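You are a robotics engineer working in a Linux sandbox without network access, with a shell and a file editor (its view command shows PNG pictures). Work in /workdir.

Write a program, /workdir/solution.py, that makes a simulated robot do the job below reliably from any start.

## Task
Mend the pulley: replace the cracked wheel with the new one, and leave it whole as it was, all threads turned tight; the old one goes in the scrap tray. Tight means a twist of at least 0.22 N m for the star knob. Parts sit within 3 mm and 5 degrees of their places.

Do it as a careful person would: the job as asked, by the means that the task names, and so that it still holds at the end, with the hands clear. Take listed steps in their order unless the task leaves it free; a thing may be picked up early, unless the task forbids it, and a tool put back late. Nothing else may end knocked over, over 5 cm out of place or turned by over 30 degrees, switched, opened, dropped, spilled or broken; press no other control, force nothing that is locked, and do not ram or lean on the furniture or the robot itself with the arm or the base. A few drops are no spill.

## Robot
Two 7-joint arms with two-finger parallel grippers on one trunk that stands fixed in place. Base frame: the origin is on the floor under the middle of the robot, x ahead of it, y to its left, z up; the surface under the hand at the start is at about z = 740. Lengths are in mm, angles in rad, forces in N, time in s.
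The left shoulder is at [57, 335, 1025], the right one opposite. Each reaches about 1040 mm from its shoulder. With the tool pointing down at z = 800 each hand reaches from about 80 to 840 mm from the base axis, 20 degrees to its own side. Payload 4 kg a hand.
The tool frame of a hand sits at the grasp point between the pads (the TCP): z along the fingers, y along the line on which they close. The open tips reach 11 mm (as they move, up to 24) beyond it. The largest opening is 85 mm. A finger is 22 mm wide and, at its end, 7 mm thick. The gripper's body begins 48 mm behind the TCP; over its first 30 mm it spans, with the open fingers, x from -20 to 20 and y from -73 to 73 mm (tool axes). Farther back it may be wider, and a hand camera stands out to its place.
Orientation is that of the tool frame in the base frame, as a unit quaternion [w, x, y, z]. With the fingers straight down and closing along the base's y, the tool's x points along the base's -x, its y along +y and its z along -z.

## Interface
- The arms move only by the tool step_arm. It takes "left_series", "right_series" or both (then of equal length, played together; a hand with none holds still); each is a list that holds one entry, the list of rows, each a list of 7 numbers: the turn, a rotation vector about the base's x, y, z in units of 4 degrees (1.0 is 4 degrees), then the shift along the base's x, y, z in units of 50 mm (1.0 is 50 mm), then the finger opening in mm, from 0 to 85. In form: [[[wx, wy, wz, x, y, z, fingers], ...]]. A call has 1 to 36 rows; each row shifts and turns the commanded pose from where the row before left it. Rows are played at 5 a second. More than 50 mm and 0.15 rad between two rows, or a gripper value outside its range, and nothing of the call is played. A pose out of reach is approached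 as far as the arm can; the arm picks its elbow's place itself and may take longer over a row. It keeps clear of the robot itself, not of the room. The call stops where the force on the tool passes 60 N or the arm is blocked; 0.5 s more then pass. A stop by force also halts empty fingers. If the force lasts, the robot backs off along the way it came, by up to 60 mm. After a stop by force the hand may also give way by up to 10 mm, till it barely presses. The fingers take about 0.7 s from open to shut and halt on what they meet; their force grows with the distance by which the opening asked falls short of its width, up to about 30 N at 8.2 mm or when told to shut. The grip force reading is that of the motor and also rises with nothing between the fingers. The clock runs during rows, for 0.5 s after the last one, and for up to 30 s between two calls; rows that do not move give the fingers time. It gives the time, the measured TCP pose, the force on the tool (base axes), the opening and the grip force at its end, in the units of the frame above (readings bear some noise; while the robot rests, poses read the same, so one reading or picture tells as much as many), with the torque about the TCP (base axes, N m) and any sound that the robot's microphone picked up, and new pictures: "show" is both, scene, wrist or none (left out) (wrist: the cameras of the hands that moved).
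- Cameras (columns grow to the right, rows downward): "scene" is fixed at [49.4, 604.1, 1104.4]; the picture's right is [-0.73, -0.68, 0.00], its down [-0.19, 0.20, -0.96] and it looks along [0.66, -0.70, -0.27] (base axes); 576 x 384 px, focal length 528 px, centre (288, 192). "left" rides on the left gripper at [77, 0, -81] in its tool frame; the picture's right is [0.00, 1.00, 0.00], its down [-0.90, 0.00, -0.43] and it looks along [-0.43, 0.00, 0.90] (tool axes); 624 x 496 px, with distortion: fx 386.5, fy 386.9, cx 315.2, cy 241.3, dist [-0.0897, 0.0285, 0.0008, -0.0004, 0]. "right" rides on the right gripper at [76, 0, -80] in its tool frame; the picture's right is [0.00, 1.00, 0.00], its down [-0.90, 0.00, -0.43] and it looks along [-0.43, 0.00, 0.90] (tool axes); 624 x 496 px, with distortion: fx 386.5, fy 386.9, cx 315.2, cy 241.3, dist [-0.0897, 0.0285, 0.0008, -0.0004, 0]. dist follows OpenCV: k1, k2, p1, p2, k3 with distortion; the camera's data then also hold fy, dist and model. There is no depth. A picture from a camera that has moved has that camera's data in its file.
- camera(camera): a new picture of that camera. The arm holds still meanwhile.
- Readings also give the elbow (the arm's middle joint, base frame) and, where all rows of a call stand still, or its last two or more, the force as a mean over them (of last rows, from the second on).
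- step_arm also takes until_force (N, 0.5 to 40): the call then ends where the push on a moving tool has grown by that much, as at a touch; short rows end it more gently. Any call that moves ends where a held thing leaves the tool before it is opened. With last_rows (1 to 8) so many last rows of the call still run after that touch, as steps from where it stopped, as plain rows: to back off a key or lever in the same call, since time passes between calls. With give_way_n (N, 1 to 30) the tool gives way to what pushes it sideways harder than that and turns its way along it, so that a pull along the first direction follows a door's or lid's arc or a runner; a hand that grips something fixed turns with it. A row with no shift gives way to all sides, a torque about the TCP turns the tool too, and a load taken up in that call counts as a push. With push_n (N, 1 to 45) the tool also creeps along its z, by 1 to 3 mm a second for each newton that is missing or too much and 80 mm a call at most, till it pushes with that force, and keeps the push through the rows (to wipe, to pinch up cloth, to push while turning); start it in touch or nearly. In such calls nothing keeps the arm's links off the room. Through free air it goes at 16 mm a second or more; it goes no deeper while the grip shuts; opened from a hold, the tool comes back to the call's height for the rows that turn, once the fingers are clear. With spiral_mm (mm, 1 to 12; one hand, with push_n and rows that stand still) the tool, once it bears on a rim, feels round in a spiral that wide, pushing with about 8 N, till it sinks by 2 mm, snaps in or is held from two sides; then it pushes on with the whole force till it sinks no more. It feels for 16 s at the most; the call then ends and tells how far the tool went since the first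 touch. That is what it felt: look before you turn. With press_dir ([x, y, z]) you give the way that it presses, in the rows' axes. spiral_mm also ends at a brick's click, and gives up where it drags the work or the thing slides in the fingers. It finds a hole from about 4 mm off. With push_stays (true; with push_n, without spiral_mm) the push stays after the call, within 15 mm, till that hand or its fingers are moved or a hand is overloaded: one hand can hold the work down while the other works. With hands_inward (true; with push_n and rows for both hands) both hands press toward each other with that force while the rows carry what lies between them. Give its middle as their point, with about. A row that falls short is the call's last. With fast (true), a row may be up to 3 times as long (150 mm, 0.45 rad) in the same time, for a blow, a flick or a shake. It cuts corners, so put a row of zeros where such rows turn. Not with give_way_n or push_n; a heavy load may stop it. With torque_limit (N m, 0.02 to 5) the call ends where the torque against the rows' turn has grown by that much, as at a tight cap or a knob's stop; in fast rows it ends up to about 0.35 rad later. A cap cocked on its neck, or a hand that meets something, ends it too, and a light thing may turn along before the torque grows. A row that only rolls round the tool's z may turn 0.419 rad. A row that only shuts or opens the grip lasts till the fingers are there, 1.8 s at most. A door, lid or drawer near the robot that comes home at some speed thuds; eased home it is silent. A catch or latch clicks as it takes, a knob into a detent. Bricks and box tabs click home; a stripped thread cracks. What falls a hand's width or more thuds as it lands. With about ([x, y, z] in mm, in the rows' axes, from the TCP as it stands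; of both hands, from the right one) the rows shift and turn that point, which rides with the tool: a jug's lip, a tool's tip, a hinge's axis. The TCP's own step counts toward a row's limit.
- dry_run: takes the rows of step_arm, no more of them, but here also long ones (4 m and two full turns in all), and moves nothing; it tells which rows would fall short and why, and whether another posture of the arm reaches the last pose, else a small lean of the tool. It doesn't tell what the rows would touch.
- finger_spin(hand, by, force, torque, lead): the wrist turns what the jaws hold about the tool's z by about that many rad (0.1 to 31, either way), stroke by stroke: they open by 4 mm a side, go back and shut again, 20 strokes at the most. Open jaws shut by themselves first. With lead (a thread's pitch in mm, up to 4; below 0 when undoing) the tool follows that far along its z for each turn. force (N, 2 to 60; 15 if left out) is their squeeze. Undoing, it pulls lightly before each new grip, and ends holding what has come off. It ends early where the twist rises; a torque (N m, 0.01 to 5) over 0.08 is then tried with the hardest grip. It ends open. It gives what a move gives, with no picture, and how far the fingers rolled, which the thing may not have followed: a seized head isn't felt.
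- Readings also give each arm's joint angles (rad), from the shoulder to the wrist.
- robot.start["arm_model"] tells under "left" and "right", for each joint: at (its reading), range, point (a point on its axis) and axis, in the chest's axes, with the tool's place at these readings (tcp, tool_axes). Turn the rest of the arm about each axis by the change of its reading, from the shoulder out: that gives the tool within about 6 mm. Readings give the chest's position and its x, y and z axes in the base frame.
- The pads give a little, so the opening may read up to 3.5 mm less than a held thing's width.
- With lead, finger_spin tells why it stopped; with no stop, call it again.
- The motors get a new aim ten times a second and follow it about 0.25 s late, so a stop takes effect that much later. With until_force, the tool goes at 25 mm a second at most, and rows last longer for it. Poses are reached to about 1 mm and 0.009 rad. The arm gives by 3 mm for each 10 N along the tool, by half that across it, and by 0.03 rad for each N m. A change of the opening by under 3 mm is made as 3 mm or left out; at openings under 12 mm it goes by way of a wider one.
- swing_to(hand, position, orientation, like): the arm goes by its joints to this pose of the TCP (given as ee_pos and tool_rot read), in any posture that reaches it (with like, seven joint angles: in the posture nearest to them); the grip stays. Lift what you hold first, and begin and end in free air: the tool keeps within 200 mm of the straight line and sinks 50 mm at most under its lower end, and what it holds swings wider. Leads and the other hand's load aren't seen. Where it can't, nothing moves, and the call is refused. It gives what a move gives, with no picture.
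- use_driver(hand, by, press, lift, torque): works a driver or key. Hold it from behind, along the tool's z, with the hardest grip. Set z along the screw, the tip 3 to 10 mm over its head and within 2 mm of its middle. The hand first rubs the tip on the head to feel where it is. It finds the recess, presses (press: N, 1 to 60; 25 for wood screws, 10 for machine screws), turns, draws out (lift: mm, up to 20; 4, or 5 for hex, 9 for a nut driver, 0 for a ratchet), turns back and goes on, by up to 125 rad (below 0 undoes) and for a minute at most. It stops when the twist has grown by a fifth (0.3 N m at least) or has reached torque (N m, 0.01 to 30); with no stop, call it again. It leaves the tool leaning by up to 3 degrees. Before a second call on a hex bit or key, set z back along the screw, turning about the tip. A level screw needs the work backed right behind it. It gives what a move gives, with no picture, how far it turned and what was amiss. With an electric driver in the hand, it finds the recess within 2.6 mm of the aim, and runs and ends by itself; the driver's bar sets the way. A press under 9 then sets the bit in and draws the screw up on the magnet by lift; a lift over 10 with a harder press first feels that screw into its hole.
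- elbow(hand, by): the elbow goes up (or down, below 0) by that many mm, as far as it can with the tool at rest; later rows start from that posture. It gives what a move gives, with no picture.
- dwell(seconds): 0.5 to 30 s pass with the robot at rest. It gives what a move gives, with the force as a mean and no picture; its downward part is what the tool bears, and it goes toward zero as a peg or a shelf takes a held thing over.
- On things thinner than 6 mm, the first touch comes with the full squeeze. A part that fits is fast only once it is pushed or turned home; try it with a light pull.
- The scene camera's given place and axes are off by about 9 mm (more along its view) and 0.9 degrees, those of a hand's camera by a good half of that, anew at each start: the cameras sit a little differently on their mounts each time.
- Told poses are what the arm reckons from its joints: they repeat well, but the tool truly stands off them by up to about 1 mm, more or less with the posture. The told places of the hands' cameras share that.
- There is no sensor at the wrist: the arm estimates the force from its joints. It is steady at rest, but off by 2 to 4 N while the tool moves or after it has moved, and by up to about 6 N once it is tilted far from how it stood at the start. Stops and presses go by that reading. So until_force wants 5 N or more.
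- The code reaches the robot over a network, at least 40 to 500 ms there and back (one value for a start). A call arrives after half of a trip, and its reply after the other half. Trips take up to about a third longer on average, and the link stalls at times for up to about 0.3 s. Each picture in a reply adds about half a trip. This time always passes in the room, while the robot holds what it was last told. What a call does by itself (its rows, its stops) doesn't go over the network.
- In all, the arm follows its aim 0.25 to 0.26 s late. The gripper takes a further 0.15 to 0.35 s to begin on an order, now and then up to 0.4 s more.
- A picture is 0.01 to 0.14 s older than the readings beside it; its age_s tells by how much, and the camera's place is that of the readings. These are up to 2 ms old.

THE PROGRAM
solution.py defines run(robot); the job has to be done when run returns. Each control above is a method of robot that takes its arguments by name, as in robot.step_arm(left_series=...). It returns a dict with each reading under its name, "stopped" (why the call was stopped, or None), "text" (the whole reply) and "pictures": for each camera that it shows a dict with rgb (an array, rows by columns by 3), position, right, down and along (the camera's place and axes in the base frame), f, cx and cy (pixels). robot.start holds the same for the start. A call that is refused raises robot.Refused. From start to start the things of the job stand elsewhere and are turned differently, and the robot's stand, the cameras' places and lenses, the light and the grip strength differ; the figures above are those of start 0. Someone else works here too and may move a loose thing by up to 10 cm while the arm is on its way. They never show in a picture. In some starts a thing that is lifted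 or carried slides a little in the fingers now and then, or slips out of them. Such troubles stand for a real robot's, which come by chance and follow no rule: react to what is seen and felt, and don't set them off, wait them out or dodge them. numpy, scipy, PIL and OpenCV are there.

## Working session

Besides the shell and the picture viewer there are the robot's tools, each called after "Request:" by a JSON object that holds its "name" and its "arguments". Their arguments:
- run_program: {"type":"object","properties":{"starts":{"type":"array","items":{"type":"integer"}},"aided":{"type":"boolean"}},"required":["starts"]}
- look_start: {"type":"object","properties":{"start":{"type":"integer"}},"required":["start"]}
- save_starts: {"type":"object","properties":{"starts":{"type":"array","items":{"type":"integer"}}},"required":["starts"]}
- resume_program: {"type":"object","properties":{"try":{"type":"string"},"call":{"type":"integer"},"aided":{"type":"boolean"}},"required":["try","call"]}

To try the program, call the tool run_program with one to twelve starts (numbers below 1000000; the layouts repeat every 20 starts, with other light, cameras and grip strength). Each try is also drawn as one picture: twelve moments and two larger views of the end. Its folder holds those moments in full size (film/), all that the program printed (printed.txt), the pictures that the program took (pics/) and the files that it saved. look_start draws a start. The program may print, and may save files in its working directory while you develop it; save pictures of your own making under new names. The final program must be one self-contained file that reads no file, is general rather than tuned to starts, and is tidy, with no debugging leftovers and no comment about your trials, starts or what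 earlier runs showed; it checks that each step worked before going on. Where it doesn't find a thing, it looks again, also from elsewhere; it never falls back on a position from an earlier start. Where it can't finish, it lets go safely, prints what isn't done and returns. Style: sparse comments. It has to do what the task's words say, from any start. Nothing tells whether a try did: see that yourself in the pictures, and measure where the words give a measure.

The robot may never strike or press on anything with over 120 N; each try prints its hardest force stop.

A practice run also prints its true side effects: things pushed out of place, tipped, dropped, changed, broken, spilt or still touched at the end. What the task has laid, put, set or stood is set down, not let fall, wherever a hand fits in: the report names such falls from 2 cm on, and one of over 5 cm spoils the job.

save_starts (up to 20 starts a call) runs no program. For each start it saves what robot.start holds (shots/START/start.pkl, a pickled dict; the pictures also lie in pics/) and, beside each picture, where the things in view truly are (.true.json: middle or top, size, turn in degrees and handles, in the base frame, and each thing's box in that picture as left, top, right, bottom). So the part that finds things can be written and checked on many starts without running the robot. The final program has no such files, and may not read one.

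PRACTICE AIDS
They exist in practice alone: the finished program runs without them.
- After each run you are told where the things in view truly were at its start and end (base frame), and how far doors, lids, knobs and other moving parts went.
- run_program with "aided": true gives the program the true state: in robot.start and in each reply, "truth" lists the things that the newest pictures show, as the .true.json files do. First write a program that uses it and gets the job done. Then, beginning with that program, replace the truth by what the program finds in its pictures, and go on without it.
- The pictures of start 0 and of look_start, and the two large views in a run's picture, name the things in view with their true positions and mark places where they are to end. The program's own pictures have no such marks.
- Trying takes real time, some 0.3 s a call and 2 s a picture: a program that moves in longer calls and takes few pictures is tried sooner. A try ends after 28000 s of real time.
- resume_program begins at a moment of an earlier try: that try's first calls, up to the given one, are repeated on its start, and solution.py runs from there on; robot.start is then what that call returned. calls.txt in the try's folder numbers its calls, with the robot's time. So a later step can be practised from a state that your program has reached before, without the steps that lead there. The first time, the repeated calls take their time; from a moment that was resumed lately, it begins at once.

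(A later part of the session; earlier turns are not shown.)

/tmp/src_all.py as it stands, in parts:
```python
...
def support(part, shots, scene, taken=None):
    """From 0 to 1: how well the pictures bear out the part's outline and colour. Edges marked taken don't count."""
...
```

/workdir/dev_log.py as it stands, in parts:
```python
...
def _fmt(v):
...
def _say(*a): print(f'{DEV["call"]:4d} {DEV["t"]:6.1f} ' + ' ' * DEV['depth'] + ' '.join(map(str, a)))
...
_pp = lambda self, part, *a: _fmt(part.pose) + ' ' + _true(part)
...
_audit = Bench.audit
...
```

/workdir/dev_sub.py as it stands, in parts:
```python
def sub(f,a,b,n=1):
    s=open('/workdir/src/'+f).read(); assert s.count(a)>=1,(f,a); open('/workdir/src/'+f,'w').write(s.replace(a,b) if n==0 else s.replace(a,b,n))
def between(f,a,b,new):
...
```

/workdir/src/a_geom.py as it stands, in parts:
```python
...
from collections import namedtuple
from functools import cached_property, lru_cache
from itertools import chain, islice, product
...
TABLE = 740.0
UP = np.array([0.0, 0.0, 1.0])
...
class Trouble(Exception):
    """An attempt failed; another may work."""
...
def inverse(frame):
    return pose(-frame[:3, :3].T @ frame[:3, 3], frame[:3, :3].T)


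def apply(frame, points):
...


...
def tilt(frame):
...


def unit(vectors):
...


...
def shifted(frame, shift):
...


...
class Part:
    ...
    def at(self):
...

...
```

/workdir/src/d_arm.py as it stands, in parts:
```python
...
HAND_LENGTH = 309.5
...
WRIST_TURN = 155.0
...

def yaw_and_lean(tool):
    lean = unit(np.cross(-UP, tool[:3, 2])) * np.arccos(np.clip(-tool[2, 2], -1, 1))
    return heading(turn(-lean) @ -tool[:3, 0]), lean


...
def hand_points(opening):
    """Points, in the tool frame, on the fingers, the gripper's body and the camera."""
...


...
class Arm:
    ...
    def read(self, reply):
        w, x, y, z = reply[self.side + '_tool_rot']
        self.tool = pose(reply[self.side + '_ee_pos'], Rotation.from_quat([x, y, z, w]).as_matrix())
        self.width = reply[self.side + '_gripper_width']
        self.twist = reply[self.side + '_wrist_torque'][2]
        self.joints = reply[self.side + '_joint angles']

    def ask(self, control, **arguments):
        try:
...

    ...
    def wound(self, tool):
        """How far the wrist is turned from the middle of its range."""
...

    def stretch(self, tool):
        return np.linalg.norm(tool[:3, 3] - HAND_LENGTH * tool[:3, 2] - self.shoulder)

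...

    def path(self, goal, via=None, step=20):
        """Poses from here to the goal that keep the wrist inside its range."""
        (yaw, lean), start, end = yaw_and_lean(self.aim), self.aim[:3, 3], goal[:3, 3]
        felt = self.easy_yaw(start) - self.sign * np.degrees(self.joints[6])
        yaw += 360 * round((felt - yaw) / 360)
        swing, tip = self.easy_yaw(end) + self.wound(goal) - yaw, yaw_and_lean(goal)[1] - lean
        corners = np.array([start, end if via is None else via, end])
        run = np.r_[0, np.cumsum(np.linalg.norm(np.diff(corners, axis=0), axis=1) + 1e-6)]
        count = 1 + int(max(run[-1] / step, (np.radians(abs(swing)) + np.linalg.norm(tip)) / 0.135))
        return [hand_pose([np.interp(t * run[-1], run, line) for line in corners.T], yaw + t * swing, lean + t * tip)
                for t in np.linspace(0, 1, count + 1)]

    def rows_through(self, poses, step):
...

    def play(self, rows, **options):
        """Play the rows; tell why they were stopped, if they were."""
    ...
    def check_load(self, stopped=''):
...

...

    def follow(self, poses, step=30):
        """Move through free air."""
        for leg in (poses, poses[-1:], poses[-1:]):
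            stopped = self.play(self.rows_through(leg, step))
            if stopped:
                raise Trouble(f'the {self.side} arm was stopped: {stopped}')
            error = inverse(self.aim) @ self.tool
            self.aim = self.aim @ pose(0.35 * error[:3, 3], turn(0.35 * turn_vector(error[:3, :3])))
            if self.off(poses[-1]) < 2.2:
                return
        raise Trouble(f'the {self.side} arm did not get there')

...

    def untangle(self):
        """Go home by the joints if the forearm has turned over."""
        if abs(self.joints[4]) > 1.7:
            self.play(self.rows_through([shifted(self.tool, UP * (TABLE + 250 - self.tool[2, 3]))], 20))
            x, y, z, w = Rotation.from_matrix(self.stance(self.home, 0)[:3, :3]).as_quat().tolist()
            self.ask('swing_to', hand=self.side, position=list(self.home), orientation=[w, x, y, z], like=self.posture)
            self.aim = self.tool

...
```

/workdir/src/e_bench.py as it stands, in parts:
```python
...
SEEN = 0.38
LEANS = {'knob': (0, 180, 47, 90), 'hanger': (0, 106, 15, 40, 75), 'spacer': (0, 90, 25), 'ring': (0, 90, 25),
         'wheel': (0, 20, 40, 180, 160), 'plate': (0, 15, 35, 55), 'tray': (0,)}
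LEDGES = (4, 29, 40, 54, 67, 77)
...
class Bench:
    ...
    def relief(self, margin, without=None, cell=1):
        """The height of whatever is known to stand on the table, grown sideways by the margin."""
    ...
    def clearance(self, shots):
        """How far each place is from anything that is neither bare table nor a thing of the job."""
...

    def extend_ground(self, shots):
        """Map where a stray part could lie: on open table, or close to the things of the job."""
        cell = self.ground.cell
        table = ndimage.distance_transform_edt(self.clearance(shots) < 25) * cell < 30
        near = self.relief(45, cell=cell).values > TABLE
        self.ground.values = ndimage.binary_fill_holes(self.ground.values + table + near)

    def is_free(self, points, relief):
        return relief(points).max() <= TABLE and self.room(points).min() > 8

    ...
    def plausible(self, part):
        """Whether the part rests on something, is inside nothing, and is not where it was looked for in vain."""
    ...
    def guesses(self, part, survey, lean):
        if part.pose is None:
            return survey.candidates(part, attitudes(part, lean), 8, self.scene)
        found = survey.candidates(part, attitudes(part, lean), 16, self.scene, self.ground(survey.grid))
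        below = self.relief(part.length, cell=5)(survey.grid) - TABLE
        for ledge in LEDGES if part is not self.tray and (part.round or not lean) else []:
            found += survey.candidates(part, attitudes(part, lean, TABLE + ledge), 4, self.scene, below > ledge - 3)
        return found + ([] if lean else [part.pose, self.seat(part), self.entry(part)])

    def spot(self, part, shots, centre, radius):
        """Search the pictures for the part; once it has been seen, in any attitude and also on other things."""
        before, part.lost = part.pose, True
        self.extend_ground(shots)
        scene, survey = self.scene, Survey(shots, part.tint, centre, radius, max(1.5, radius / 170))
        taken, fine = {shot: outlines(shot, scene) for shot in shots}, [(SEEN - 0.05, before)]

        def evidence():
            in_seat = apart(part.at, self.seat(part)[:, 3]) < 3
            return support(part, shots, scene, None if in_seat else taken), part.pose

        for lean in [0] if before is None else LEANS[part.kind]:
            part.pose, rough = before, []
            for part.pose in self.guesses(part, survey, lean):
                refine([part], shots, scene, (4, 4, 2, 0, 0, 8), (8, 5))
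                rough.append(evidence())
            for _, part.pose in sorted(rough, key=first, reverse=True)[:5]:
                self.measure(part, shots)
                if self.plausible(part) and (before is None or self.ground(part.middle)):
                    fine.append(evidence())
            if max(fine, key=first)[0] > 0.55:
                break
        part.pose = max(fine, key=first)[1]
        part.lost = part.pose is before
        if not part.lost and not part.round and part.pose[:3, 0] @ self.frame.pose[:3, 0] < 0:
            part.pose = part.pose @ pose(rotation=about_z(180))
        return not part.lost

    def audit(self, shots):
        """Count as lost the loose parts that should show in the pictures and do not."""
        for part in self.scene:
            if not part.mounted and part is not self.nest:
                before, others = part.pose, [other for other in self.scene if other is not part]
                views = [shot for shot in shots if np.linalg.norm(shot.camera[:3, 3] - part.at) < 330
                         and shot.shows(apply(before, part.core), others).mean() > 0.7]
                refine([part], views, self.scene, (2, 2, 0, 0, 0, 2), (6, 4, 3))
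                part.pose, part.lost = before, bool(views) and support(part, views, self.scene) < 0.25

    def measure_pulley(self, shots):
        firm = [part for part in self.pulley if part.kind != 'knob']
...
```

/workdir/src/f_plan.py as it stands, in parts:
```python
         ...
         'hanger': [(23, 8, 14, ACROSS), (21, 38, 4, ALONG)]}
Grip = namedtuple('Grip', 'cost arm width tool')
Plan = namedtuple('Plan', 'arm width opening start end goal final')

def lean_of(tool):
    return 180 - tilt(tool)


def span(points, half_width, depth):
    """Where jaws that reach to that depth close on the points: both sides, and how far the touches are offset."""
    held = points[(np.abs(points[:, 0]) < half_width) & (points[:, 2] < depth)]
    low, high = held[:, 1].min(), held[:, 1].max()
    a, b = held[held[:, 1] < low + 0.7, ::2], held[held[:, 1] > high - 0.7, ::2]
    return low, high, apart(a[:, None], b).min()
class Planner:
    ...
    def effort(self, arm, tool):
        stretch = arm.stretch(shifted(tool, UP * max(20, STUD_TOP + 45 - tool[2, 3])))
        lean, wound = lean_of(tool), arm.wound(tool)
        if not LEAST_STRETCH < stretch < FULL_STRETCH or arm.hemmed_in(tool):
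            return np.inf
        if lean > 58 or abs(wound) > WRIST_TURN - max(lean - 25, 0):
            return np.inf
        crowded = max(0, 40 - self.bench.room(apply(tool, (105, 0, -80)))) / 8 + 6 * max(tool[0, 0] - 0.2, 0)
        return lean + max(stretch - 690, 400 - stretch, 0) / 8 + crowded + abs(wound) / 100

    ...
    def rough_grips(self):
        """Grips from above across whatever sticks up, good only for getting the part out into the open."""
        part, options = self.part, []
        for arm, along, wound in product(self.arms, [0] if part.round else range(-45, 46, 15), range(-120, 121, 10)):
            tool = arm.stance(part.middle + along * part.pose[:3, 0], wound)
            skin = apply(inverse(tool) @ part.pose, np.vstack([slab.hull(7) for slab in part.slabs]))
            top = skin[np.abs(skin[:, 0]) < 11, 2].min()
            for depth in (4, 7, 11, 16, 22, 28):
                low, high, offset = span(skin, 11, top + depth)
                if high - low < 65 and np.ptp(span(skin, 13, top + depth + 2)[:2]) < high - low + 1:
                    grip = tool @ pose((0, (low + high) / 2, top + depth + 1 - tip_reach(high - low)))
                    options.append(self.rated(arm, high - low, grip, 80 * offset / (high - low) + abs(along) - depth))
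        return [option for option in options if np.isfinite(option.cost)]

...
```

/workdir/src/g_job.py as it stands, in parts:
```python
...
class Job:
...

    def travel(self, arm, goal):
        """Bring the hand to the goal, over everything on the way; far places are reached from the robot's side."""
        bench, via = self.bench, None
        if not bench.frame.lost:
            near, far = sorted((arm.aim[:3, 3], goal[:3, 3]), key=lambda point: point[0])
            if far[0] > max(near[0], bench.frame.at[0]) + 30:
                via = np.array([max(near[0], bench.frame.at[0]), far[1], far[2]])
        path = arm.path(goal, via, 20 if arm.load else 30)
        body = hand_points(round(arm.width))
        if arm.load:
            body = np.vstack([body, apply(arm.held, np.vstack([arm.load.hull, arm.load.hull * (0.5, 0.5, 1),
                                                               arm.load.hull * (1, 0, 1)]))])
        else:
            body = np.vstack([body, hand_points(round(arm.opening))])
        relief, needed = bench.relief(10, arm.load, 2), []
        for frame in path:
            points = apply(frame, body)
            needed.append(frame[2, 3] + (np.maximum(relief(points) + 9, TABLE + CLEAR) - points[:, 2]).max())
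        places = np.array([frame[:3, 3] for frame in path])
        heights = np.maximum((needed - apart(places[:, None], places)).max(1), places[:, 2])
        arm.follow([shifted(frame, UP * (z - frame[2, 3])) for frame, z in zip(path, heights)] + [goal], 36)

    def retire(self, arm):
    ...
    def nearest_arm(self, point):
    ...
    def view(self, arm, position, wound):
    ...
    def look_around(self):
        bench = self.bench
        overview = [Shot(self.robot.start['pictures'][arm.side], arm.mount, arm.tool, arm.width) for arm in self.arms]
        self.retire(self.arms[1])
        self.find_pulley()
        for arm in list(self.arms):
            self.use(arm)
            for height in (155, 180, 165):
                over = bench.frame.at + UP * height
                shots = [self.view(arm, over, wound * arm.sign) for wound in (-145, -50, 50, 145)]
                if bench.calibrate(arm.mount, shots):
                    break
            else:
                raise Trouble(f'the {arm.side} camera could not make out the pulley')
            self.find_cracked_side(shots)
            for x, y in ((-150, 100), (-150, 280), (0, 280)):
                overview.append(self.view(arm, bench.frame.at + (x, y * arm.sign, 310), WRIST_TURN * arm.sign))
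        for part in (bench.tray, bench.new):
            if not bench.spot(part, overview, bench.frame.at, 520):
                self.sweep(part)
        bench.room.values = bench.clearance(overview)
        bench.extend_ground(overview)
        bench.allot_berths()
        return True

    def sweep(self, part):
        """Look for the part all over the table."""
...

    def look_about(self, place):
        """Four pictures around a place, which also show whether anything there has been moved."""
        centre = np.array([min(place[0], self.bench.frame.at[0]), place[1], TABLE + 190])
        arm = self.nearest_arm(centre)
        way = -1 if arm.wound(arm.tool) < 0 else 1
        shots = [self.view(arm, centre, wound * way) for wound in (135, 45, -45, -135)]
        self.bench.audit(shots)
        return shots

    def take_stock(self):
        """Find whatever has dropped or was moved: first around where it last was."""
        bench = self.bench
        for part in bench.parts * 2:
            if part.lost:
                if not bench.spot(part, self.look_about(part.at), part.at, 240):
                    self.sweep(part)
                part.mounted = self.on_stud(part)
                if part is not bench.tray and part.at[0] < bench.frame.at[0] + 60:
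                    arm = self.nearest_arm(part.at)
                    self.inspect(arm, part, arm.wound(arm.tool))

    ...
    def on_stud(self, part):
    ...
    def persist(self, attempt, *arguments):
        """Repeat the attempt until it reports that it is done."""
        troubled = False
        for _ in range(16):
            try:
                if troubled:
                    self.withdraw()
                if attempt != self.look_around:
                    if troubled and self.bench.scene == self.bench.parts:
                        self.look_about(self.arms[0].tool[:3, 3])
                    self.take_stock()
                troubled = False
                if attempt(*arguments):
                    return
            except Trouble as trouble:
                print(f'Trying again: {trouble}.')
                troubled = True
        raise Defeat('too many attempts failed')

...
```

```bash
cd /workdir && cat dev_log.py dev_mock.py dev_drop.py dev_sub.py exp.py; ls runs
```

```text
# ======================= development only
import sys, time, pickle, traceback
np.set_printoptions(precision=2, suppress=True, linewidth=250)
DEV = dict(t0=time.time(), n=0, call=0, depth=0, truth={}, job=None, t=0, quiet=0)
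def _fmt(v):
    if isinstance(v, Part): return f'<{v.name}{"" if not v.seat[0,3] else "A" if v.seat[0,3]>0 else "B"}>'
    if isinstance(v, Arm): return v.side
    if isinstance(v, Plan): return f'plan({v.arm.side} {_fmt(v.start)} w{v.arm.wound(v.start):.0f} -> {_fmt(v.end)} w{v.arm.wound(v.end):.0f} {v.final})'
    if isinstance(v, np.ndarray) and v.shape == (4, 4):
        return f'[{v[0,3]:.1f} {v[1,3]:.1f} {v[2,3]:.1f} h{heading(v[:,0]):.1f} t{tilt(v):.1f}]'
    if isinstance(v, Shot): return f'#{getattr(v,"n","s")}'
    if isinstance(v, (list, tuple)): return '(' + ','.join(_fmt(x) for x in v) + ')'
    if isinstance(v, float): return f'{v:.2f}'
    if callable(v): return v.__name__
    return str(v)
def _say(*a): print(f'{DEV["call"]:4d} {DEV["t"]:6.1f} ' + ' ' * DEV['depth'] + ' '.join(map(str, a)))
_NAMES = {'new wheel': 'wheel', 'sound wheel': 'wheel', 'frame': 'pulley frame'}
def _true(part):
    ts = DEV['truth'].get(_NAMES.get(part.name, part.name))
    if not ts or part.pose is None: return ''
    mid = apply(part.pose, UP * {'knob': 12, 'frame': 39.5, 'hanger': 21}.get(part.kind, part.height / 2))
    t = min(ts, key=lambda t: np.linalg.norm(mid - t['centre']))
    return f'TRUE {t["centre"]} h{t["yaw"]} t{t["tilt"]} err {np.round(mid - t["centre"], 1)}'
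def _wrap(cls, name, enter=False, show=None):
    f = getattr(cls, name)
    def g(self, *a, **k):
        head = f'{name}({", ".join(_fmt(x) for x in a)})'
        if enter: _say(head, f'rt {time.time()-DEV["t0"]:.0f} cpu {time.process_time():.0f}')
        DEV['depth'] += 1
        try: r = f(self, *a, **k)
        finally: DEV['depth'] -= 1
        if not enter or r is not None or show: _say(head if not enter else name, '=', _fmt(r), show(self, *a) if show else '')
        return r
    g.__name__ = name
    setattr(cls, name, g)
_pp = lambda self, part, *a: _fmt(part.pose) + ' ' + _true(part)
for _n in 'bring undo_knob check_scrap put_on_knob look_about sweep withdraw spin wring thread_on lay_down pick'.split(): _wrap(Job, _n, True)
_wrap(Job, 'plan'); _wrap(Bench, 'spot', True, _pp); _wrap(Bench, 'measure', show=_pp)
_wrap(Job, 'find_pulley', show=lambda s: _pp(s, s.bench.frame))
_wrap(Bench, 'measure_pulley', show=lambda s, *a: _pp(s, s.frame))
_wrap(Bench, 'calibrate', show=lambda s, m, *a: str(m) + _pp(s, s.frame))
_wrap(Job, 'inspect_load', show=lambda s, arm: f'held {arm.held[:3,3]} ax {np.degrees(arm.held[:2,2])} ' + _pp(s, arm.load))
_wrap(Arm, 'feel', show=lambda s, *a: _fmt(s.tool))
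_audit = Bench.audit
def _audit2(self, shots):
    before = self.scene; _audit(self, shots)
    for p in before:
        if p.lost: _say('AUDIT lost', _fmt(p), _fmt(shots), _pp(self, p))
Bench.audit = _audit2
_look = Arm.look
def _look2(self):
    shot = _look(self); shot.n = DEV['n']; DEV['n'] += 1
    pic = dict(DEV['pic'][self.side]); png = cv2.imencode('.png', np.asarray(pic.pop('rgb')))[1]
    parts = [(p.name, p.kind, p.tint, p.pose, p.mounted, p.lost) for p in DEV['job'].bench.parts]
    pickle.dump(dict(pic=pic, png=png, p=self.tool[:3, 3], R=self.tool[:3, :3], width=self.width, mount=self.mount.copy(), side=self.side,
                     parts=parts, truth=sum(DEV['truth'].values(), []), load=self.load and DEV['job'].bench.parts.index(self.load)), open(f's{shot.n:03d}.pkl', 'wb'))
    return shot
Arm.look = _look2
_init = Job.__init__
def _init2(self, robot): DEV['job'] = self; _init(self, robot)
Job.__init__ = _init2
class _Robot:
    def __init__(s, robot): s.r = robot; s.start = robot.start; s.Refused = robot.Refused; s.raw = open('raw.txt', 'w', buffering=1)
    def __getattr__(s, name):
        def f(**k):
            if 'hook' in DEV: 
                r = DEV['hook'](s.r, name, k)
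            else: r = getattr(s.r, name)(**k)
            DEV['call'] += 1; DEV['t'] = r.get('time', DEV['t'])
            if r.get('pictures'): DEV['pic'] = r['pictures']
            t = r.get('truth')
            if t:
                DEV['truth'] = {}
                for x in (t['things'] if isinstance(t, dict) else t):
                    if 'centre' in x: DEV['truth'].setdefault(x['name'], []).append(x)
            if name == 'step_arm':
                side = 'left' if 'left_series' in k else 'right'
                opts = {a: b for a, b in k.items() if 'series' not in a}
                print(DEV['call'], r['time'], side, len(k[side + '_series'][0]), opts, r[side + '_ee_pos'], 'f', r[side + '_wrist_force'], 'tq', r[side + '_wrist_torque'],
                      'w', r[side + '_gripper_width'], r[side + '_grasp_force'], 'q', r[side + '_joint angles'], 'el', r[side + '_elbow'], (r['stopped'] or '')[:90], file=s.raw)
                extra = [l for l in r['text'].split('\n') if not l.startswith(('left', 'right', 'chest', 'time', 'stops so')) and 'as much as was asked' not in l]
                if extra: _say('  |', ' | '.join(extra)[:260])
            return r
        return f
_run = run
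def run(robot):
    out = sys.stdout; sys.stdout = open('log.txt', 'w', buffering=1)
    try: _run(_Robot(robot))
    except Exception: traceback.print_exc(file=sys.stdout); print('CRASH', file=out)
    _say('END', f'rt {time.time()-DEV["t0"]:.0f} cpu {time.process_time():.0f}')
    sys.stdout = out
    print(''.join(l for l in open('log.txt') if not l[:4].strip().isdigit())[-200:])
exec(open('dev_v.py').read())
from dev_truth import truth
class Mock:
    class Refused(Exception): pass
    def __init__(s,n):
        s.start=pickle.load(open(f'shots/{n}/start.pkl','rb')); s.t=0; s.calls=0; s.worst=0; s.n=n; s.wound=0
    def step_arm(s,**k):
        side='left' if 'left_series' in k else 'right'; arm=[a for a in s.job.arms if a.side==side][0]
        T=arm.tool.copy(); w=arm.width; stopped=None; s.calls+=1; s.t+=.7
        wound=-arm.sign*np.degrees(arm.joints[6])
        for r in np.array(k[side+'_series'][0]):
            assert 0<=r[6]<=85 and np.linalg.norm(r[3:6])<=1 and np.radians(4*np.linalg.norm(r[:3]))<=(0.15 if np.linalg.norm(r[3:5])>0 else .419),r
            N=pose(T[:3,3]+50*r[3:6],turn(np.radians(4*r[:3]))@T[:3,:3]); s.t+=.2
            if arm.load and 'until_force' in k and r[5]<0:
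                P_=N@arm.held; low=apply(P_,arm.load.hull)[:,2].min(); b=s.job.bench
                floor=b.seat(arm.load)[2,3]+9*(arm.load.kind=='knob') if apart(P_[:,3],b.seat(arm.load)[:,3])<2 else 744 if apart(P_[:,3],b.tray.at)<20 else 740
                if low<floor: T=shifted(N,UP*(floor-low)); stopped='line'; break
            T=N; s.worst=max(s.worst,arm.stretch(T)); x=arm.wound(T); wound=x+360*round((wound-x)/360)
            if s.calls>3: s.wound=max(s.wound,abs(wound))
            w=r[6] if r[6]>0 else s.want
        if 'torque_limit' in k and s.job.above_seat(s.knob)<.01: stopped='torque'
        x,y,z,q=Rotation.from_matrix(T[:3,:3]).as_quat()
        return {side+'_ee_pos':T[:3,3],side+'_tool_rot':[q,x,y,z],side+'_gripper_width':w,side+'_wrist_torque':[0,0,.6*(r[6]==0)],side+'_joint angles':[0]*6+[-arm.sign*np.radians(wound)],'stopped':stopped}
def make(n,verbose=False):
    T=truth(n); c=[t['centre'] for t in T if t['name']=='side plate'][0]; w=[t['centre'] for t in T if t['name']=='wheel' and t['centre'][2]<760][0]
    m=Mock(n); j=m.job=Job(m); b=j.bench
    shots=[start_shot(n,s,np.zeros(6)) for s in ('left','right')]
    b.place_pulley(pose((c[0],c[1],740),about_z(-90))); b.new.pose=pose((w[0],w[1],740)); b.tray.pose=pose((c[0]-5,c[1]-290,740)); b.new.lost=b.tray.lost=False
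    pts=b.room.points(); free=(pts[...,0]>c[0]-253)&(pts[...,0]<c[0]+60)&(apart(pts,(c[0]-85,c[1]+400))>40)&(np.abs(pts[...,1]-c[1])<450)
    b.room.values=ndimage.distance_transform_edt(free)*5
    b.allot_berths(); Arm.look=lambda s:None; b.measure=lambda p,s:1; b.audit=lambda s:0; b.plausible=lambda p:True; b.measure_pulley=lambda s:1; j.inspect_load=lambda a:True; j.look_around=lambda:j.retire(j.arms[1]) or True
    g=j.grip
    def grip(arm,tool,width,o): m.want=width; g(arm,tool,width,o)
    j.grip=grip; tk=j.take_knob
    def take(k,w): m.knob=k; return tk(k,w)
    j.take_knob=take; pk=j.pick
    def pick(part,p):
        if verbose: print(f'{part.name:14s}{p.arm.side:6s}',np.round(p.start[:3,3]-[c[0],c[1],0]),'w%.0f l%.0f'%(p.arm.wound(p.start),lean_of(p.start)),'->',np.round(p.end[:3,3]-[c[0],c[1],0]),'w%.0f l%.0f'%(p.arm.wound(p.end),lean_of(p.end)),'tilt %.0f>%.0f'%(tilt(part.pose),tilt(p.goal)),p.final,'t%.0f'%m.t)
        m.seq+=p.arm.side[0]+('%.0f'%lean_of(p.start) if lean_of(p.start)>1 else ''); pk(part,p)
    j.pick=pick; m.seq=''
    return m,j
if __name__=='__main__':
  for n in map(int,sys.argv[2:]):
    m,j=make(n,sys.argv[1]=='v'); t=time.time()
    try:
        for name,*f in j.steps(): j.persist(*f)
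    except Defeat as e: print('FAIL',e)
    print(n,m.seq,'sim %.0f calls %d stretch %.1f wound %.0f cpu %.0f'%(m.t,m.calls,m.worst,m.wound,time.time()-t))

_rng = {}
_dropped = {}
def _hook(robot, name, k):
    job = DEV['job']; arm = job.arms[0]
    if 'r' not in _rng: _rng['r'] = np.random.default_rng(int(np.asarray(robot.start['pictures']['left']['rgb'], np.int64).sum()))
    rng = _rng['r']; key = arm.side + '_series'
    if name == 'step_arm' and arm.load and list(k) == [key] and len(k[key][0]) >= 5:
        tag = (id(arm.load), job.bench.new.mounted); n = _dropped.get(tag, 0); _dropped[tag] = n + 1
        if rng.random() < (P_DROP.get(arm.load.kind, 0.5) if n == 0 else 0.1):
            rows = [list(r) for r in k[key][0]]; at = int(rng.integers(0, len(rows) - 1))
            for r in rows[at:]: r[6] = arm.width + 10
            _say('FORCED DROP', _fmt(arm.load), at, len(rows))
            r = robot.step_arm(**{key: [rows[:at + 2]]})
            r = dict(robot.step_arm(**{key: [[[0, 0, 0, 0, 0, 0, rows[-1][6]]] * 2]}))
            r['stopped'] = 'the held thing left the tool'
            return r
    return getattr(robot, name)(**k)
P_DROP = dict(knob=0.35, hanger=0.5, spacer=0.3, ring=0.4, plate=0.45, wheel=0.6)
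DEV['hook'] = _hook
def sub(f,a,b,n=1):
    s=open('/workdir/src/'+f).read(); assert s.count(a)>=1,(f,a); open('/workdir/src/'+f,'w').write(s.replace(a,b) if n==0 else s.replace(a,b,n))
def between(f,a,b,new):
    s=open('/workdir/src/'+f).read(); i=s.index(a); j=s.index(b,i) if b else len(s); open('/workdir/src/'+f,'w').write(s[:i]+new+s[j:])

def run(robot):
    job = Job(robot); job.retire(job.arms[1])
    arm = job.arms[0]
    def show(r, tag): print(tag, r['time'], r['left_elbow'], r['left_ee_pos'], r['left_joint angles'], r['stopped'], [l for l in r['text'].split('\n') if not l.startswith(('left', 'right', 'chest', 'time'))])
    for place, wound in (((560, 150, 900), 140), ((560, 150, 900), -150), ((720, 60, 900), 0)):
        job.travel(arm, arm.stance(place, wound)); show(arm.ask('dwell', seconds=0.5), 'at')
        for by in (300, -60, 300, 300):
            try: show(arm.ask('elbow', hand='left', by=by), by)
            except Trouble as t: print(t)
        print(arm.off(arm.aim)); arm.play([still(85)]); print(arm.off(arm.aim))
    open('nofile').read()
002_start0
003_start0
004_start0
005_start0
006_start0
007_start0
008_start1
008_start11
008_start15
008_start16
008_start17
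008_start2
008_start7
008_start8
009_start0
009_start2
009_start4
009_start7
010_start0
010_start1
010_start15
010_start16
011_start11
011_start12
011_start15
011_start16
011_start17
011_start2
011_start3
011_start4
011_start5
011_start6
011_start7
011_start9
012_start20
012_start21
012_start22
012_start23
012_start24
012_start26
012_start27
012_start28
012_start30
012_start33
012_start35
012_start36
013_start0
014_start20
014_start21
014_start22
014_start23
014_start24
014_start26
014_start27
014_start30
014_start31
014_start35
014_start36
014_start37
015_start0
```

```bash
cd /workdir && cp -r src src_014 && cat > /tmp/e1.py <<'EOF'
exec(open('/workdir/dev_sub.py').read())
# elbow
sub('d_arm.py', """        self.joints = reply[self.side + '_joint angles']
""", """        self.joints, self.elbow = reply[self.side + '_joint angles'], reply[self.side + '_elbow']
""")
sub('d_arm.py', """def yaw_and_lean(tool):""", """def lean_of(tool):
    return 180 - tilt(tool)


def wrist_of(tool):
    return apply(tool, (0, 0, -HAND_LENGTH))


def yaw_and_lean(tool):""")
sub('f_plan.py', """def lean_of(tool):
    return 180 - tilt(tool)


""", "")
sub('d_arm.py', "np.linalg.norm(tool[:3, 3] - HAND_LENGTH * tool[:3, 2] - self.shoulder)", "np.linalg.norm(wrist_of(tool) - self.shoulder)")
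between('d_arm.py', "    def follow(self", "            error = inverse(self.aim)", '''    def glide(self, poses, step):
        stopped = self.play(self.rows_through(poses, step))
        if stopped:
            raise Trouble(f'the {self.side} arm was stopped: {stopped}')

    def follow(self, poses, step=30):
        """Move through free air."""
        for leg in (poses, poses[-1:], poses[-1:]):
            self.glide(leg, step)
''')
sub('d_arm.py', '''    def untangle(self):''', '''    def tuck(self):
        """Raise the elbow if it has swung out to the side, where it could meet the room."""
        arm = self.sign * (self.elbow - self.shoulder)
        if arm[1] > 55 and arm @ unit(np.cross(UP, wrist_of(self.tool) - self.shoulder)) > 50:
            self.ask('elbow', hand=self.side, by=300)
            self.check_load()

    def untangle(self):''')
between('g_job.py', "    def travel(self", "        body = hand_points(round(arm.width))", '''    def bend(self, arm, start, end):
        """A corner on the way: the new wheel goes round the other stud, and far places are reached from the front."""
        bench, (near, far) = self.bench, sorted((start, end), key=first)
        if arm.load is bench.new and (start[1] > bench.sound.at[1]) != (end[1] > bench.sound.at[1]):
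            return np.array([bench.sound.at[0] - 130, bench.sound.at[1], min(start[2], end[2])])
        if not bench.frame.lost and far[0] > max(near[0], bench.frame.at[0]) + 30:
            return np.array([max(near[0], bench.frame.at[0]), far[1], far[2]])
        return end

    def travel(self, arm, goal):
        """Bring the hand to the goal, over everything on the way."""
        arm.tuck()
        path = arm.path(goal, self.bend(arm, arm.aim[:3, 3], goal[:3, 3]), 20 if arm.load else 30)
''')
sub('g_job.py', "relief, needed = bench.relief(10, arm.load, 2), []", "relief, needed = self.bench.relief(10, arm.load, 2), []")
sub('g_job.py', """        arm.follow([shifted(frame, UP * (z - frame[2, 3])) for frame, z in zip(path, heights)] + [goal], 36)
""", """        path = [shifted(frame, UP * (z - frame[2, 3])) for frame, z in zip(path, heights)] + [goal]
        while len(path) > 8 and max(map(lean_of, path)) > 15:
            arm.glide(path[:6], 36)
            arm.tuck()
            del path[:6]
        arm.follow(path, 36)
""")
sub('d_arm.py', "def path(self, goal, via=None, step=20):", "def path(self, goal, via, step):")
sub('d_arm.py', "np.array([start, end if via is None else via, end])", "np.array([start, via, end])")
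sub('f_plan.py', """        if lean > 58 or abs(wound) > WRIST_TURN - max(lean - 25, 0):
""", """        if lean > 58 or abs(wound) > WRIST_TURN - max(lean - 25, 0) or abs(aside) > WORKSPACE:
""")
sub('f_plan.py', "lean, wound = lean_of(tool), arm.wound(tool)\n", "lean, wound, aside = lean_of(tool), arm.wound(tool), wrist_of(tool)[1] - self.bench.frame.at[1]\n")
sub('f_plan.py', "Grip = namedtuple", "WORKSPACE = 560.0\nGrip = namedtuple")
# empty strip
sub('f_plan.py', """            top = skin[np.abs(skin[:, 0]) < 11, 2].min()
            for depth in (4, 7, 11, 16, 22, 28):
""", """            top = skin[np.abs(skin[:, 0]) < 11, 2].min(initial=np.inf)
            for depth in (4, 7, 11, 16, 22, 28) if np.isfinite(top) else ():
""")
# ground
between('e_bench.py', "    def extend_ground(self", "    def is_free(", '''    def map_table(self, shots):
        """Map the free room, and where a stray part could lie: on open table, or close to the things of the job."""
        self.room.values = self.clearance(shots)
        table = ndimage.distance_transform_edt(self.room.values < 25) * self.room.cell < 30
        self.ground.values = ndimage.binary_fill_holes(table | (self.relief(45, cell=self.room.cell).values > TABLE))

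    def could_lie(self, part, points):
        """Small grey parts are not looked for on print, which can pass for them."""
        return self.ground(points) if part.kind in ('knob', 'spacer', 'hanger') else True

''')
sub('e_bench.py', "16, self.scene, self.ground(survey.grid))", "16, self.scene, self.could_lie(part, survey.grid))")
sub('e_bench.py', "        self.extend_ground(shots)\n", "")
sub('e_bench.py', "if self.plausible(part) and (before is None or self.ground(part.middle)):", "if self.plausible(part) and self.could_lie(part, part.middle):")
sub('g_job.py', """        bench.room.values = bench.clearance(overview)
        bench.extend_ground(overview)
""", """        bench.map_table(overview)
""")
# audit order
between('g_job.py', "    def look_about(self", "                part.mounted = self.on_stud(part)\n                if part is not bench.tray", '''    def look_about(self, place):
        """Four pictures around a place."""
        centre = np.array([min(place[0], self.bench.frame.at[0]), place[1], TABLE + 190])
        arm = self.nearest_arm(centre)
        way = -1 if arm.wound(arm.tool) < 0 else 1
        return [self.view(arm, centre, wound * way) for wound in (135, 45, -45, -135)]

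    def take_stock(self):
        """Find whatever has dropped or was moved: the large parts first, as they may cover small ones."""
        bench = self.bench
        for part in sorted(bench.parts, key=lambda part: -part.size) * 2:
            if part.lost:
                shots = self.look_about(part.at)
                search = partial(bench.spot, part, shots, part.at, 240)
                if not (search() or bench.audit(shots) and search()):
                    self.sweep(part)
                bench.audit(shots)
''')
sub('a_geom.py', "cached_property, lru_cache", "cached_property, lru_cache, partial")
sub('g_job.py', "                        self.look_about(self.arms[0].tool[:3, 3])", "                        self.bench.audit(self.look_about(self.arms[0].tool[:3, 3]))")
between('e_bench.py', "    def audit(self", "            if not part.mounted and part is not self.nest", '''    def audit(self, shots):
        """Count as lost the loose parts that should show in the pictures and do not; tell whether there are any."""
        known = self.scene
        for part in known:
''')
sub('e_bench.py', """support(part, views, self.scene) < 0.25
""", """support(part, views, self.scene) < 0.25
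        return self.scene != known
""")
sub('e_bench.py', "'hanger': (0, 106, 15, 40, 75), 'spacer': (0, 90, 25), 'ring': (0, 90, 25),\n         'wheel': (0, 20, 40, 180, 160),", "'hanger': (0, 106, 15, 40, 75, 145, 175), 'spacer': (0, 90, 25),\n         'ring': (0, 90, 25), 'wheel': (0, 20, 40, 65, 180, 160),")
sub('g_job.py', "            except Trouble as trouble:\n                print(f'Trying again", "            except (Trouble, ValueError) as trouble:\n                print(f'Trying again")
s=open('/workdir/dev_log.py').read().replace("before = self.scene; _audit(self, shots)","before = self.scene; r = _audit(self, shots)").replace("_fmt(shots), _pp(self, p))\n","_fmt(shots), _pp(self, p))\n    return r\n")
s=s.replace("            if name == 'step_arm':\n","            if name == 'elbow': _say('TUCK', k['hand'], r[k['hand'] + '_elbow'], r['stopped'] or '')\n            if name == 'step_arm':\n")
open('/workdir/dev_log.py','w').write(s)
s=open('/workdir/dev_mock.py').read().replace("'stopped':stopped}","side+'_elbow':arm.shoulder+(150,0,380),'stopped':stopped}")
open('/workdir/dev_mock.py','w').write(s)
EOF
python3 /tmp/e1.py && ./build.sh && cat dev_v.py | head -20 && (python3 dev_mock.py q 0 1 2 4 7 & python3 dev_mock.py q 11 15 16 17 6; wait)
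```

```text
1604 solution.py
import pickle,glob,sys,time,os
src=''.join(open('/workdir/src/'+f).read() for f in sorted(os.listdir('/workdir/src')) if f[0] in 'abcdefgh' and f.endswith('.py'))
open('/tmp/src_all.py','w').write(src)
exec(compile(src,'/tmp/src_all.py','exec'))
np.set_printoptions(precision=2,suppress=True,linewidth=200)
def load(f,mount):
    d=pickle.load(open(f,'rb'))
    if 'png' in d: d['pic']['rgb']=cv2.imdecode(d['png'],1)
    s=Shot(d['pic'],mount if mount is not None else d['mount'],pose(d['p'],d['R']),d['width']); s.truth=d.get('truth'); s.name=f.split('/')[-1][:-4]; s.d=d; s.rgb=d['pic']['rgb']
    if '010_start0' in f:
        s.told=s.tool@pose([77.49,0.98,-82.12] if d['side']=='left' else [77.05,1.02,-80.24],turn(np.radians([-20.03,-19.97,88.39])))
    if isinstance(s.truth,dict): s.truth=s.truth['things']
    return s
def draw(shot,parts,sc=2,crop=None):
    im=(255*np.clip(shot.rgb/table_colour(shot.rgb.astype('f'))*0.75,0,1)**0.7).astype(np.uint8)[...,::-1]
    im=cv2.resize(im,None,fx=sc,fy=sc,interpolation=cv2.INTER_CUBIC if sc>=1 else cv2.INTER_AREA)
    for p in parts:
        pts,_=visible_edges(p,shot,parts)
        for u in shot.project(apply(p.pose,pts)):
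            u=np.round((u+.5)*sc-.5).astype(int); cv2.circle(im,tuple(map(int,u)),1 if sc>1.2 else 0,(0,255,0),-1)
11 lllllll3r9l18ll3llllll sim 848 calls 414 stretch 733.0 wound 150 cpu 6Traceback (most recent call last):
  File "/workdir/dev_mock.py", line 46, in <module>
    for name,*f in j.steps(): j.persist(*f)
                              ~~~~~~~~~^^^^
  File "/tmp/src_all.py", line 1558, in persist
    if attempt(*arguments):
       ~~~~~~~^^^^^^^^^^^^
  File "/tmp/src_all.py", line 1517, in undo_knob
    self.spin(knob, 1, max(1, int(np.ceil((goal - self.above_seat(knob)) / (PITCH * STROKE / 360)))))
    ~~~~~~~~~^^^^^^^^^^^^^^^^^^^^^^^^^^^^^^^^^^^^^^^^^^^^^^^^^^^^^^^^^^^^^^^^^^^^^^^^^^^^^^^^^^^^^^^^
  File "/tmp/src_all.py", line 1497, in spin
    arm = self.take_knob(knob, -way * STROKE / 2)
  File "/workdir/dev_mock.py", line 35, in take
    def take(k,w): m.knob=k; return tk(k,w)
                                    ~~^^^^^
  File "/tmp/src_all.py", line 1487, in take_knob
    self.inspect(arm, knob, wound)
    ~~~~~~~~~~~~^^^^^^^^^^^^^^^^^^
  File "/tmp/src_all.py", line 1299, in inspect
    shots = self.close_views(arm, (*part.middle[:2], part.points[:, 2].max()), wound)
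  File "/tmp/src_all.py", line 1211, in close_views
    return [self.view(arm, over - forward * back, wound) for back in (50, 0)]
            ~~~~~~~~~^^^^^^^^^^^^^^^^^^^^^^^^^^^^^^^^^^^
  File "/tmp/src_all.py", line 1204, in view
    self.travel(arm, arm.stance(position, np.clip(wound, -WRIST_TURN, WRIST_TURN)))
    ~~~~~~~~~~~^^^^^^^^^^^^^^^^^^^^^^^^^^^^^^^^^^^^^^^^^^^^^^^^^^^^^^^^^^^^^^^^^^^^
  File "/tmp/src_all.py", line 1166, in travel
    arm.tuck()
    ~~~~~~~~^^
  File "/tmp/src_all.py", line 693, in tuck
    self.ask('elbow', hand=self.side, by=300)
    ~~~~~~~~^^^^^^^^^^^^^^^^^^^^^^^^^^^^^^^^^
  File "/tmp/src_all.py", line 584, in ask
    reply = getattr(self.robot, control)(**arguments)
            ~~~~~~~^^^^^^^^^^^^^^^^^^^^^
AttributeError: 'Mock' object has no attribute 'elbow'
Traceback (most recent call last):
  File "/workdir/dev_mock.py", line 46, in <module>
    for name,*f in j.steps(): j.persist(*f)
                              ~~~~~~~~~^^^^
  File "/tmp/src_all.py", line 1558, in persist
    if attempt(*arguments):
       ~~~~~~~^^^^^^^^^^^^
  File "/workdir/dev_mock.py", line 31, in <lambda>
    b.allot_berths(); Arm.look=lambda s:None; b.measure=lambda p,s:1; b.audit=lambda s:0; b.plausible=lambda p:True; b.measure_pulley=lambda s:1; j.inspect_load=lambda a:True; j.look_around=lambda:j.retire(j.arms[1]) or True
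                                                                                                                                                                                                     ~~~~~~~~^^^^^^^^^^^
  File "/tmp/src_all.py", line 1188, in retire
    self.travel(arm, arm.stance(arm.home, 0))
    ~~~~~~~~~~~^^^^^^^^^^^^^^^^^^^^^^^^^^^^^^
  File "/tmp/src_all.py", line 1166, in travel
    arm.tuck()
    ~~~~~~~~^^
  File "/tmp/src_all.py", line 693, in tuck
    self.ask('elbow', hand=self.side, by=300)
    ~~~~~~~~^^^^^^^^^^^^^^^^^^^^^^^^^^^^^^^^^
  File "/tmp/src_all.py", line 584, in ask
    reply = getattr(self.robot, control)(**arguments)
            ~~~~~~~^^^^^^^^^^^^^^^^^^^^^
AttributeError: 'Mock' object has no attribute 'elbow'
```

```bash
cd /workdir && cat dev_spot.py dev_stat.py dev_l.py dev_replay.py
```

```text
exec(open('dev_replay.py').read().split("if __name__")[0])
def tr(p,shots):
    ts=[t for s in shots[::-1] for t in s.truth if t['name']==NAMES.get(p.name,p.name)]
    if not ts or p.pose is None: return 'no truth'
    t=min(ts,key=lambda t:np.linalg.norm(p.middle-t['centre'])); e=np.linalg.norm(p.middle-t['centre'])
    return 'e%.0f t%.0f/%d'%(e,tilt(p.pose),t['tilt'])+(' at %s'%np.round(p.middle) if e>4 else '')
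_rooms={}
def charts(run,b):
    if run not in _rooms:
        l=[l for l in open(f'runs/{run}/log.txt') if ' spot(<scrap' in l][0]; ns=[int(x) for x in re.findall(r'#(\d+)',l)]
        shots=[load(f'runs/{run}/s{n:03d}.pkl',None) for n in ns+[0]]; shots[-1].mount=[s for s in shots if s.d['side']==shots[-1].d['side']][0].mount
        s=load(f'runs/{run}/s{ns[-1]+1:03d}.pkl',None); true_scene(s); s.bench.room.values=s.bench.clearance(shots); s.bench.extend_ground(shots); s.bench.allot_berths(); _rooms[run]=s.bench
    for p,q in zip(b.parts,_rooms[run].parts): p.berth=q.berth
    b.room,b.ground=_rooms[run].room,_rooms[run].ground
def spots_in(run,rx):
  for l in open(f'runs/{run}/log.txt'):
    m=re.search(r' spot\(<(.*?)([AB]?)>, \((.*?)\), \[(.*?)\], (\d+)',l)
    if m and 's' not in m[3] and re.search(rx,m[1]+m[3]): yield m[1],m[2],[int(x[1:]) for x in m[3].split(',')],np.array(m[4].split(),float),int(m[5]),int(l[:4])
def after_drops(run):
    drops=[int(l[:4]) for l in open(f'runs/{run}/log.txt') if 'FORCED' in l]; all_=list(spots_in(run,'.'))
    return [next(s for s in all_ if s[5]>d) for d in drops]
if __name__=='__main__':
 for run in sys.argv[2:]:
  for name,ab,ns,c,r,_ in (after_drops(run) if sys.argv[1]=='drops' else spots_in(run,sys.argv[1])):
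    b,p,shots,tp=setup(run,name,ab,ns); charts(run,b); t=time.time(); fits=[]
    pl=b.plausible; p.lost=True; taken={s:outlines(s,b.scene) for s in shots}
    def me(p): f=pl(p); fits.append((support(p,shots,b.scene,taken),p.middle,tilt(p.pose),f)); return f
    b.plausible=me
    r=b.spot(p,shots,c,r)
    other=[f for f in fits if np.linalg.norm(f[1]-p.middle)>5 or abs(f[2]-tilt(p.pose))>10]
    print(run[9:],ns[0],name,r,'%.2f/%.2f'%(support(p,shots,b.scene,taken),support(p,shots,b.scene)),tr(p,shots),'|',*['%.2f%s%s'%(f[0],'' if f[3] else 'x','n' if np.linalg.norm(f[1]-p.middle)<20 else '') for f in sorted(other,key=first)[::-1][:3]],'%.0fs'%(time.time()-t),flush=True)
import re,sys,collections,numpy as np,glob
T=collections.defaultdict(list);F=collections.defaultdict(list)
for f in sorted(sum([glob.glob(f'runs/{r}*/log.txt') for r in sys.argv[1:]],[])):
    inspot=False
    for l in open(f):
        if ' spot(' in l: inspot=True
        if 'spot =' in l: inspot=False
        m=re.search(r' measure\(<(.*?)[AB]?>.* = (\S+) \[\S+ \S+ (\S+) h\S+ t(\S+)\] TRUE .* t(\d+) err \[(.*)\]',l)
        if m:
            e=np.array(m[6].split(),float); ok=np.abs(e).max()<5 and abs(float(m[4])-float(m[5]))<10
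            (T if ok else F)[m[1],'spot' if inspot else 'high' if float(m[3])>746 else 'low'].append((float(m[2]),*e,float(m[4])-float(m[5])))
for k in sorted(set(T)|set(F)):
    a=np.array(T[k] or [[0]*5]); print('%-28s n%3d sup min %.2f p10 %.2f med %.2f | z %+.1f..%+.1f xy %.1f tilt %.1f'%(k,len(T[k]),a[:,0].min(),np.percentile(a[:,0],10),np.median(a[:,0]),a[:,3].min(),a[:,3].max(),np.abs(a[:,1:3]).max(),np.abs(a[:,4]).max()),'false',sorted([x[0] for x in F[k]])[::-1][:5])
import sys,re
# usage: dev_l.py log from to [regex-to-keep]
a,b=int(sys.argv[2]),int(sys.argv[3]); keep=sys.argv[4] if len(sys.argv)>4 else '.'
n=0;inspot=False
for l in open(f'/workdir/runs/{sys.argv[1]}/log.txt'):
    if l[:4].strip().isdigit(): n=int(l[:4]); l=l[:5]+l[12:].lstrip()
    if ' spot(' in l: inspot=True; sc=[]; continue
    if inspot and 'measure(' in l: sc.append(re.search(r'= (\S+)',l)[1]); continue
    if 'spot =' in l: inspot=False; l=l.rstrip()+' scores '+','.join(sorted(sc)[::-1][:6])+'\n'
    if a<=n<=b and re.search(keep,l):
        l=re.sub(r' rt \d+ cpu \d+','',l); l=re.sub(r'\.0\b','',l); l=re.sub(r' +',' ',l).replace(', ',',').replace('measure','m').replace('; the commanded pose is now the measured one','')
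        l=re.sub(r'feel\(\[(\S+) (\S+) (\S+) [^]]*\](,\d+)?\) = (\S+) \[(\S+) (\S+) (\S+) .*',lambda m:'feel z%s short %s at z%s dxy %.1f %.1f'%(m[3],m[5],m[8],float(m[6])-float(m[1]),float(m[7])-float(m[2])),l)
        print(l.rstrip()[:200])
exec(open('dev_dims.py').read().split('def dims')[0])
import re,collections
def calls(run):
    inspot=False
    for l in open(f'runs/{run}/log.txt'):
        if ' spot(' in l: inspot=True
        if 'spot =' in l: inspot=False
        m=re.search(r' measure\(<(.*?)([AB]?)>, \((.*?)\)\)',l)
        if m and not inspot: yield m[1],m[2],[int(x[1:]) for x in m[3].split(',')]
def setup(run,name,ab,ns):
    shots=[load(f'runs/{run}/s{n:03d}.pkl',None) for n in ns]
    true_scene(shots[-1]); b=shots[-1].bench
    p=[q for q in b.parts if q.name==name and (not ab or (q.seat[0,3]>0)==(ab=='A'))][0]
    tp=p.pose if p.good else None
    for q in b.parts: q.pose=q.belief
    return b,p,shots,tp
if __name__=='__main__':
  res=collections.defaultdict(list)
  for run in sys.argv[2:]:
    for name,ab,ns in calls(run):
        if not re.search(sys.argv[1],name): continue
        b,p,shots,tp=setup(run,name,ab,ns)
        if tp is None: continue
        p.mounted=False
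        if apart(p.at,b.frame.at)<73: b.measure_pulley(shots)
        f=b.measure(p,shots); e=p.at-tp[:3,3]
        res[name,tp[2,3]>745].append('%.2f z%+.1f d%.1f%s'%(f,e[2],np.hypot(*e[:2]),' t%.1f'%tilt(p.pose) if tilt(p.pose)>.1 else ''))
  for k in sorted(res): print(k,' | '.join(res[k]))
```

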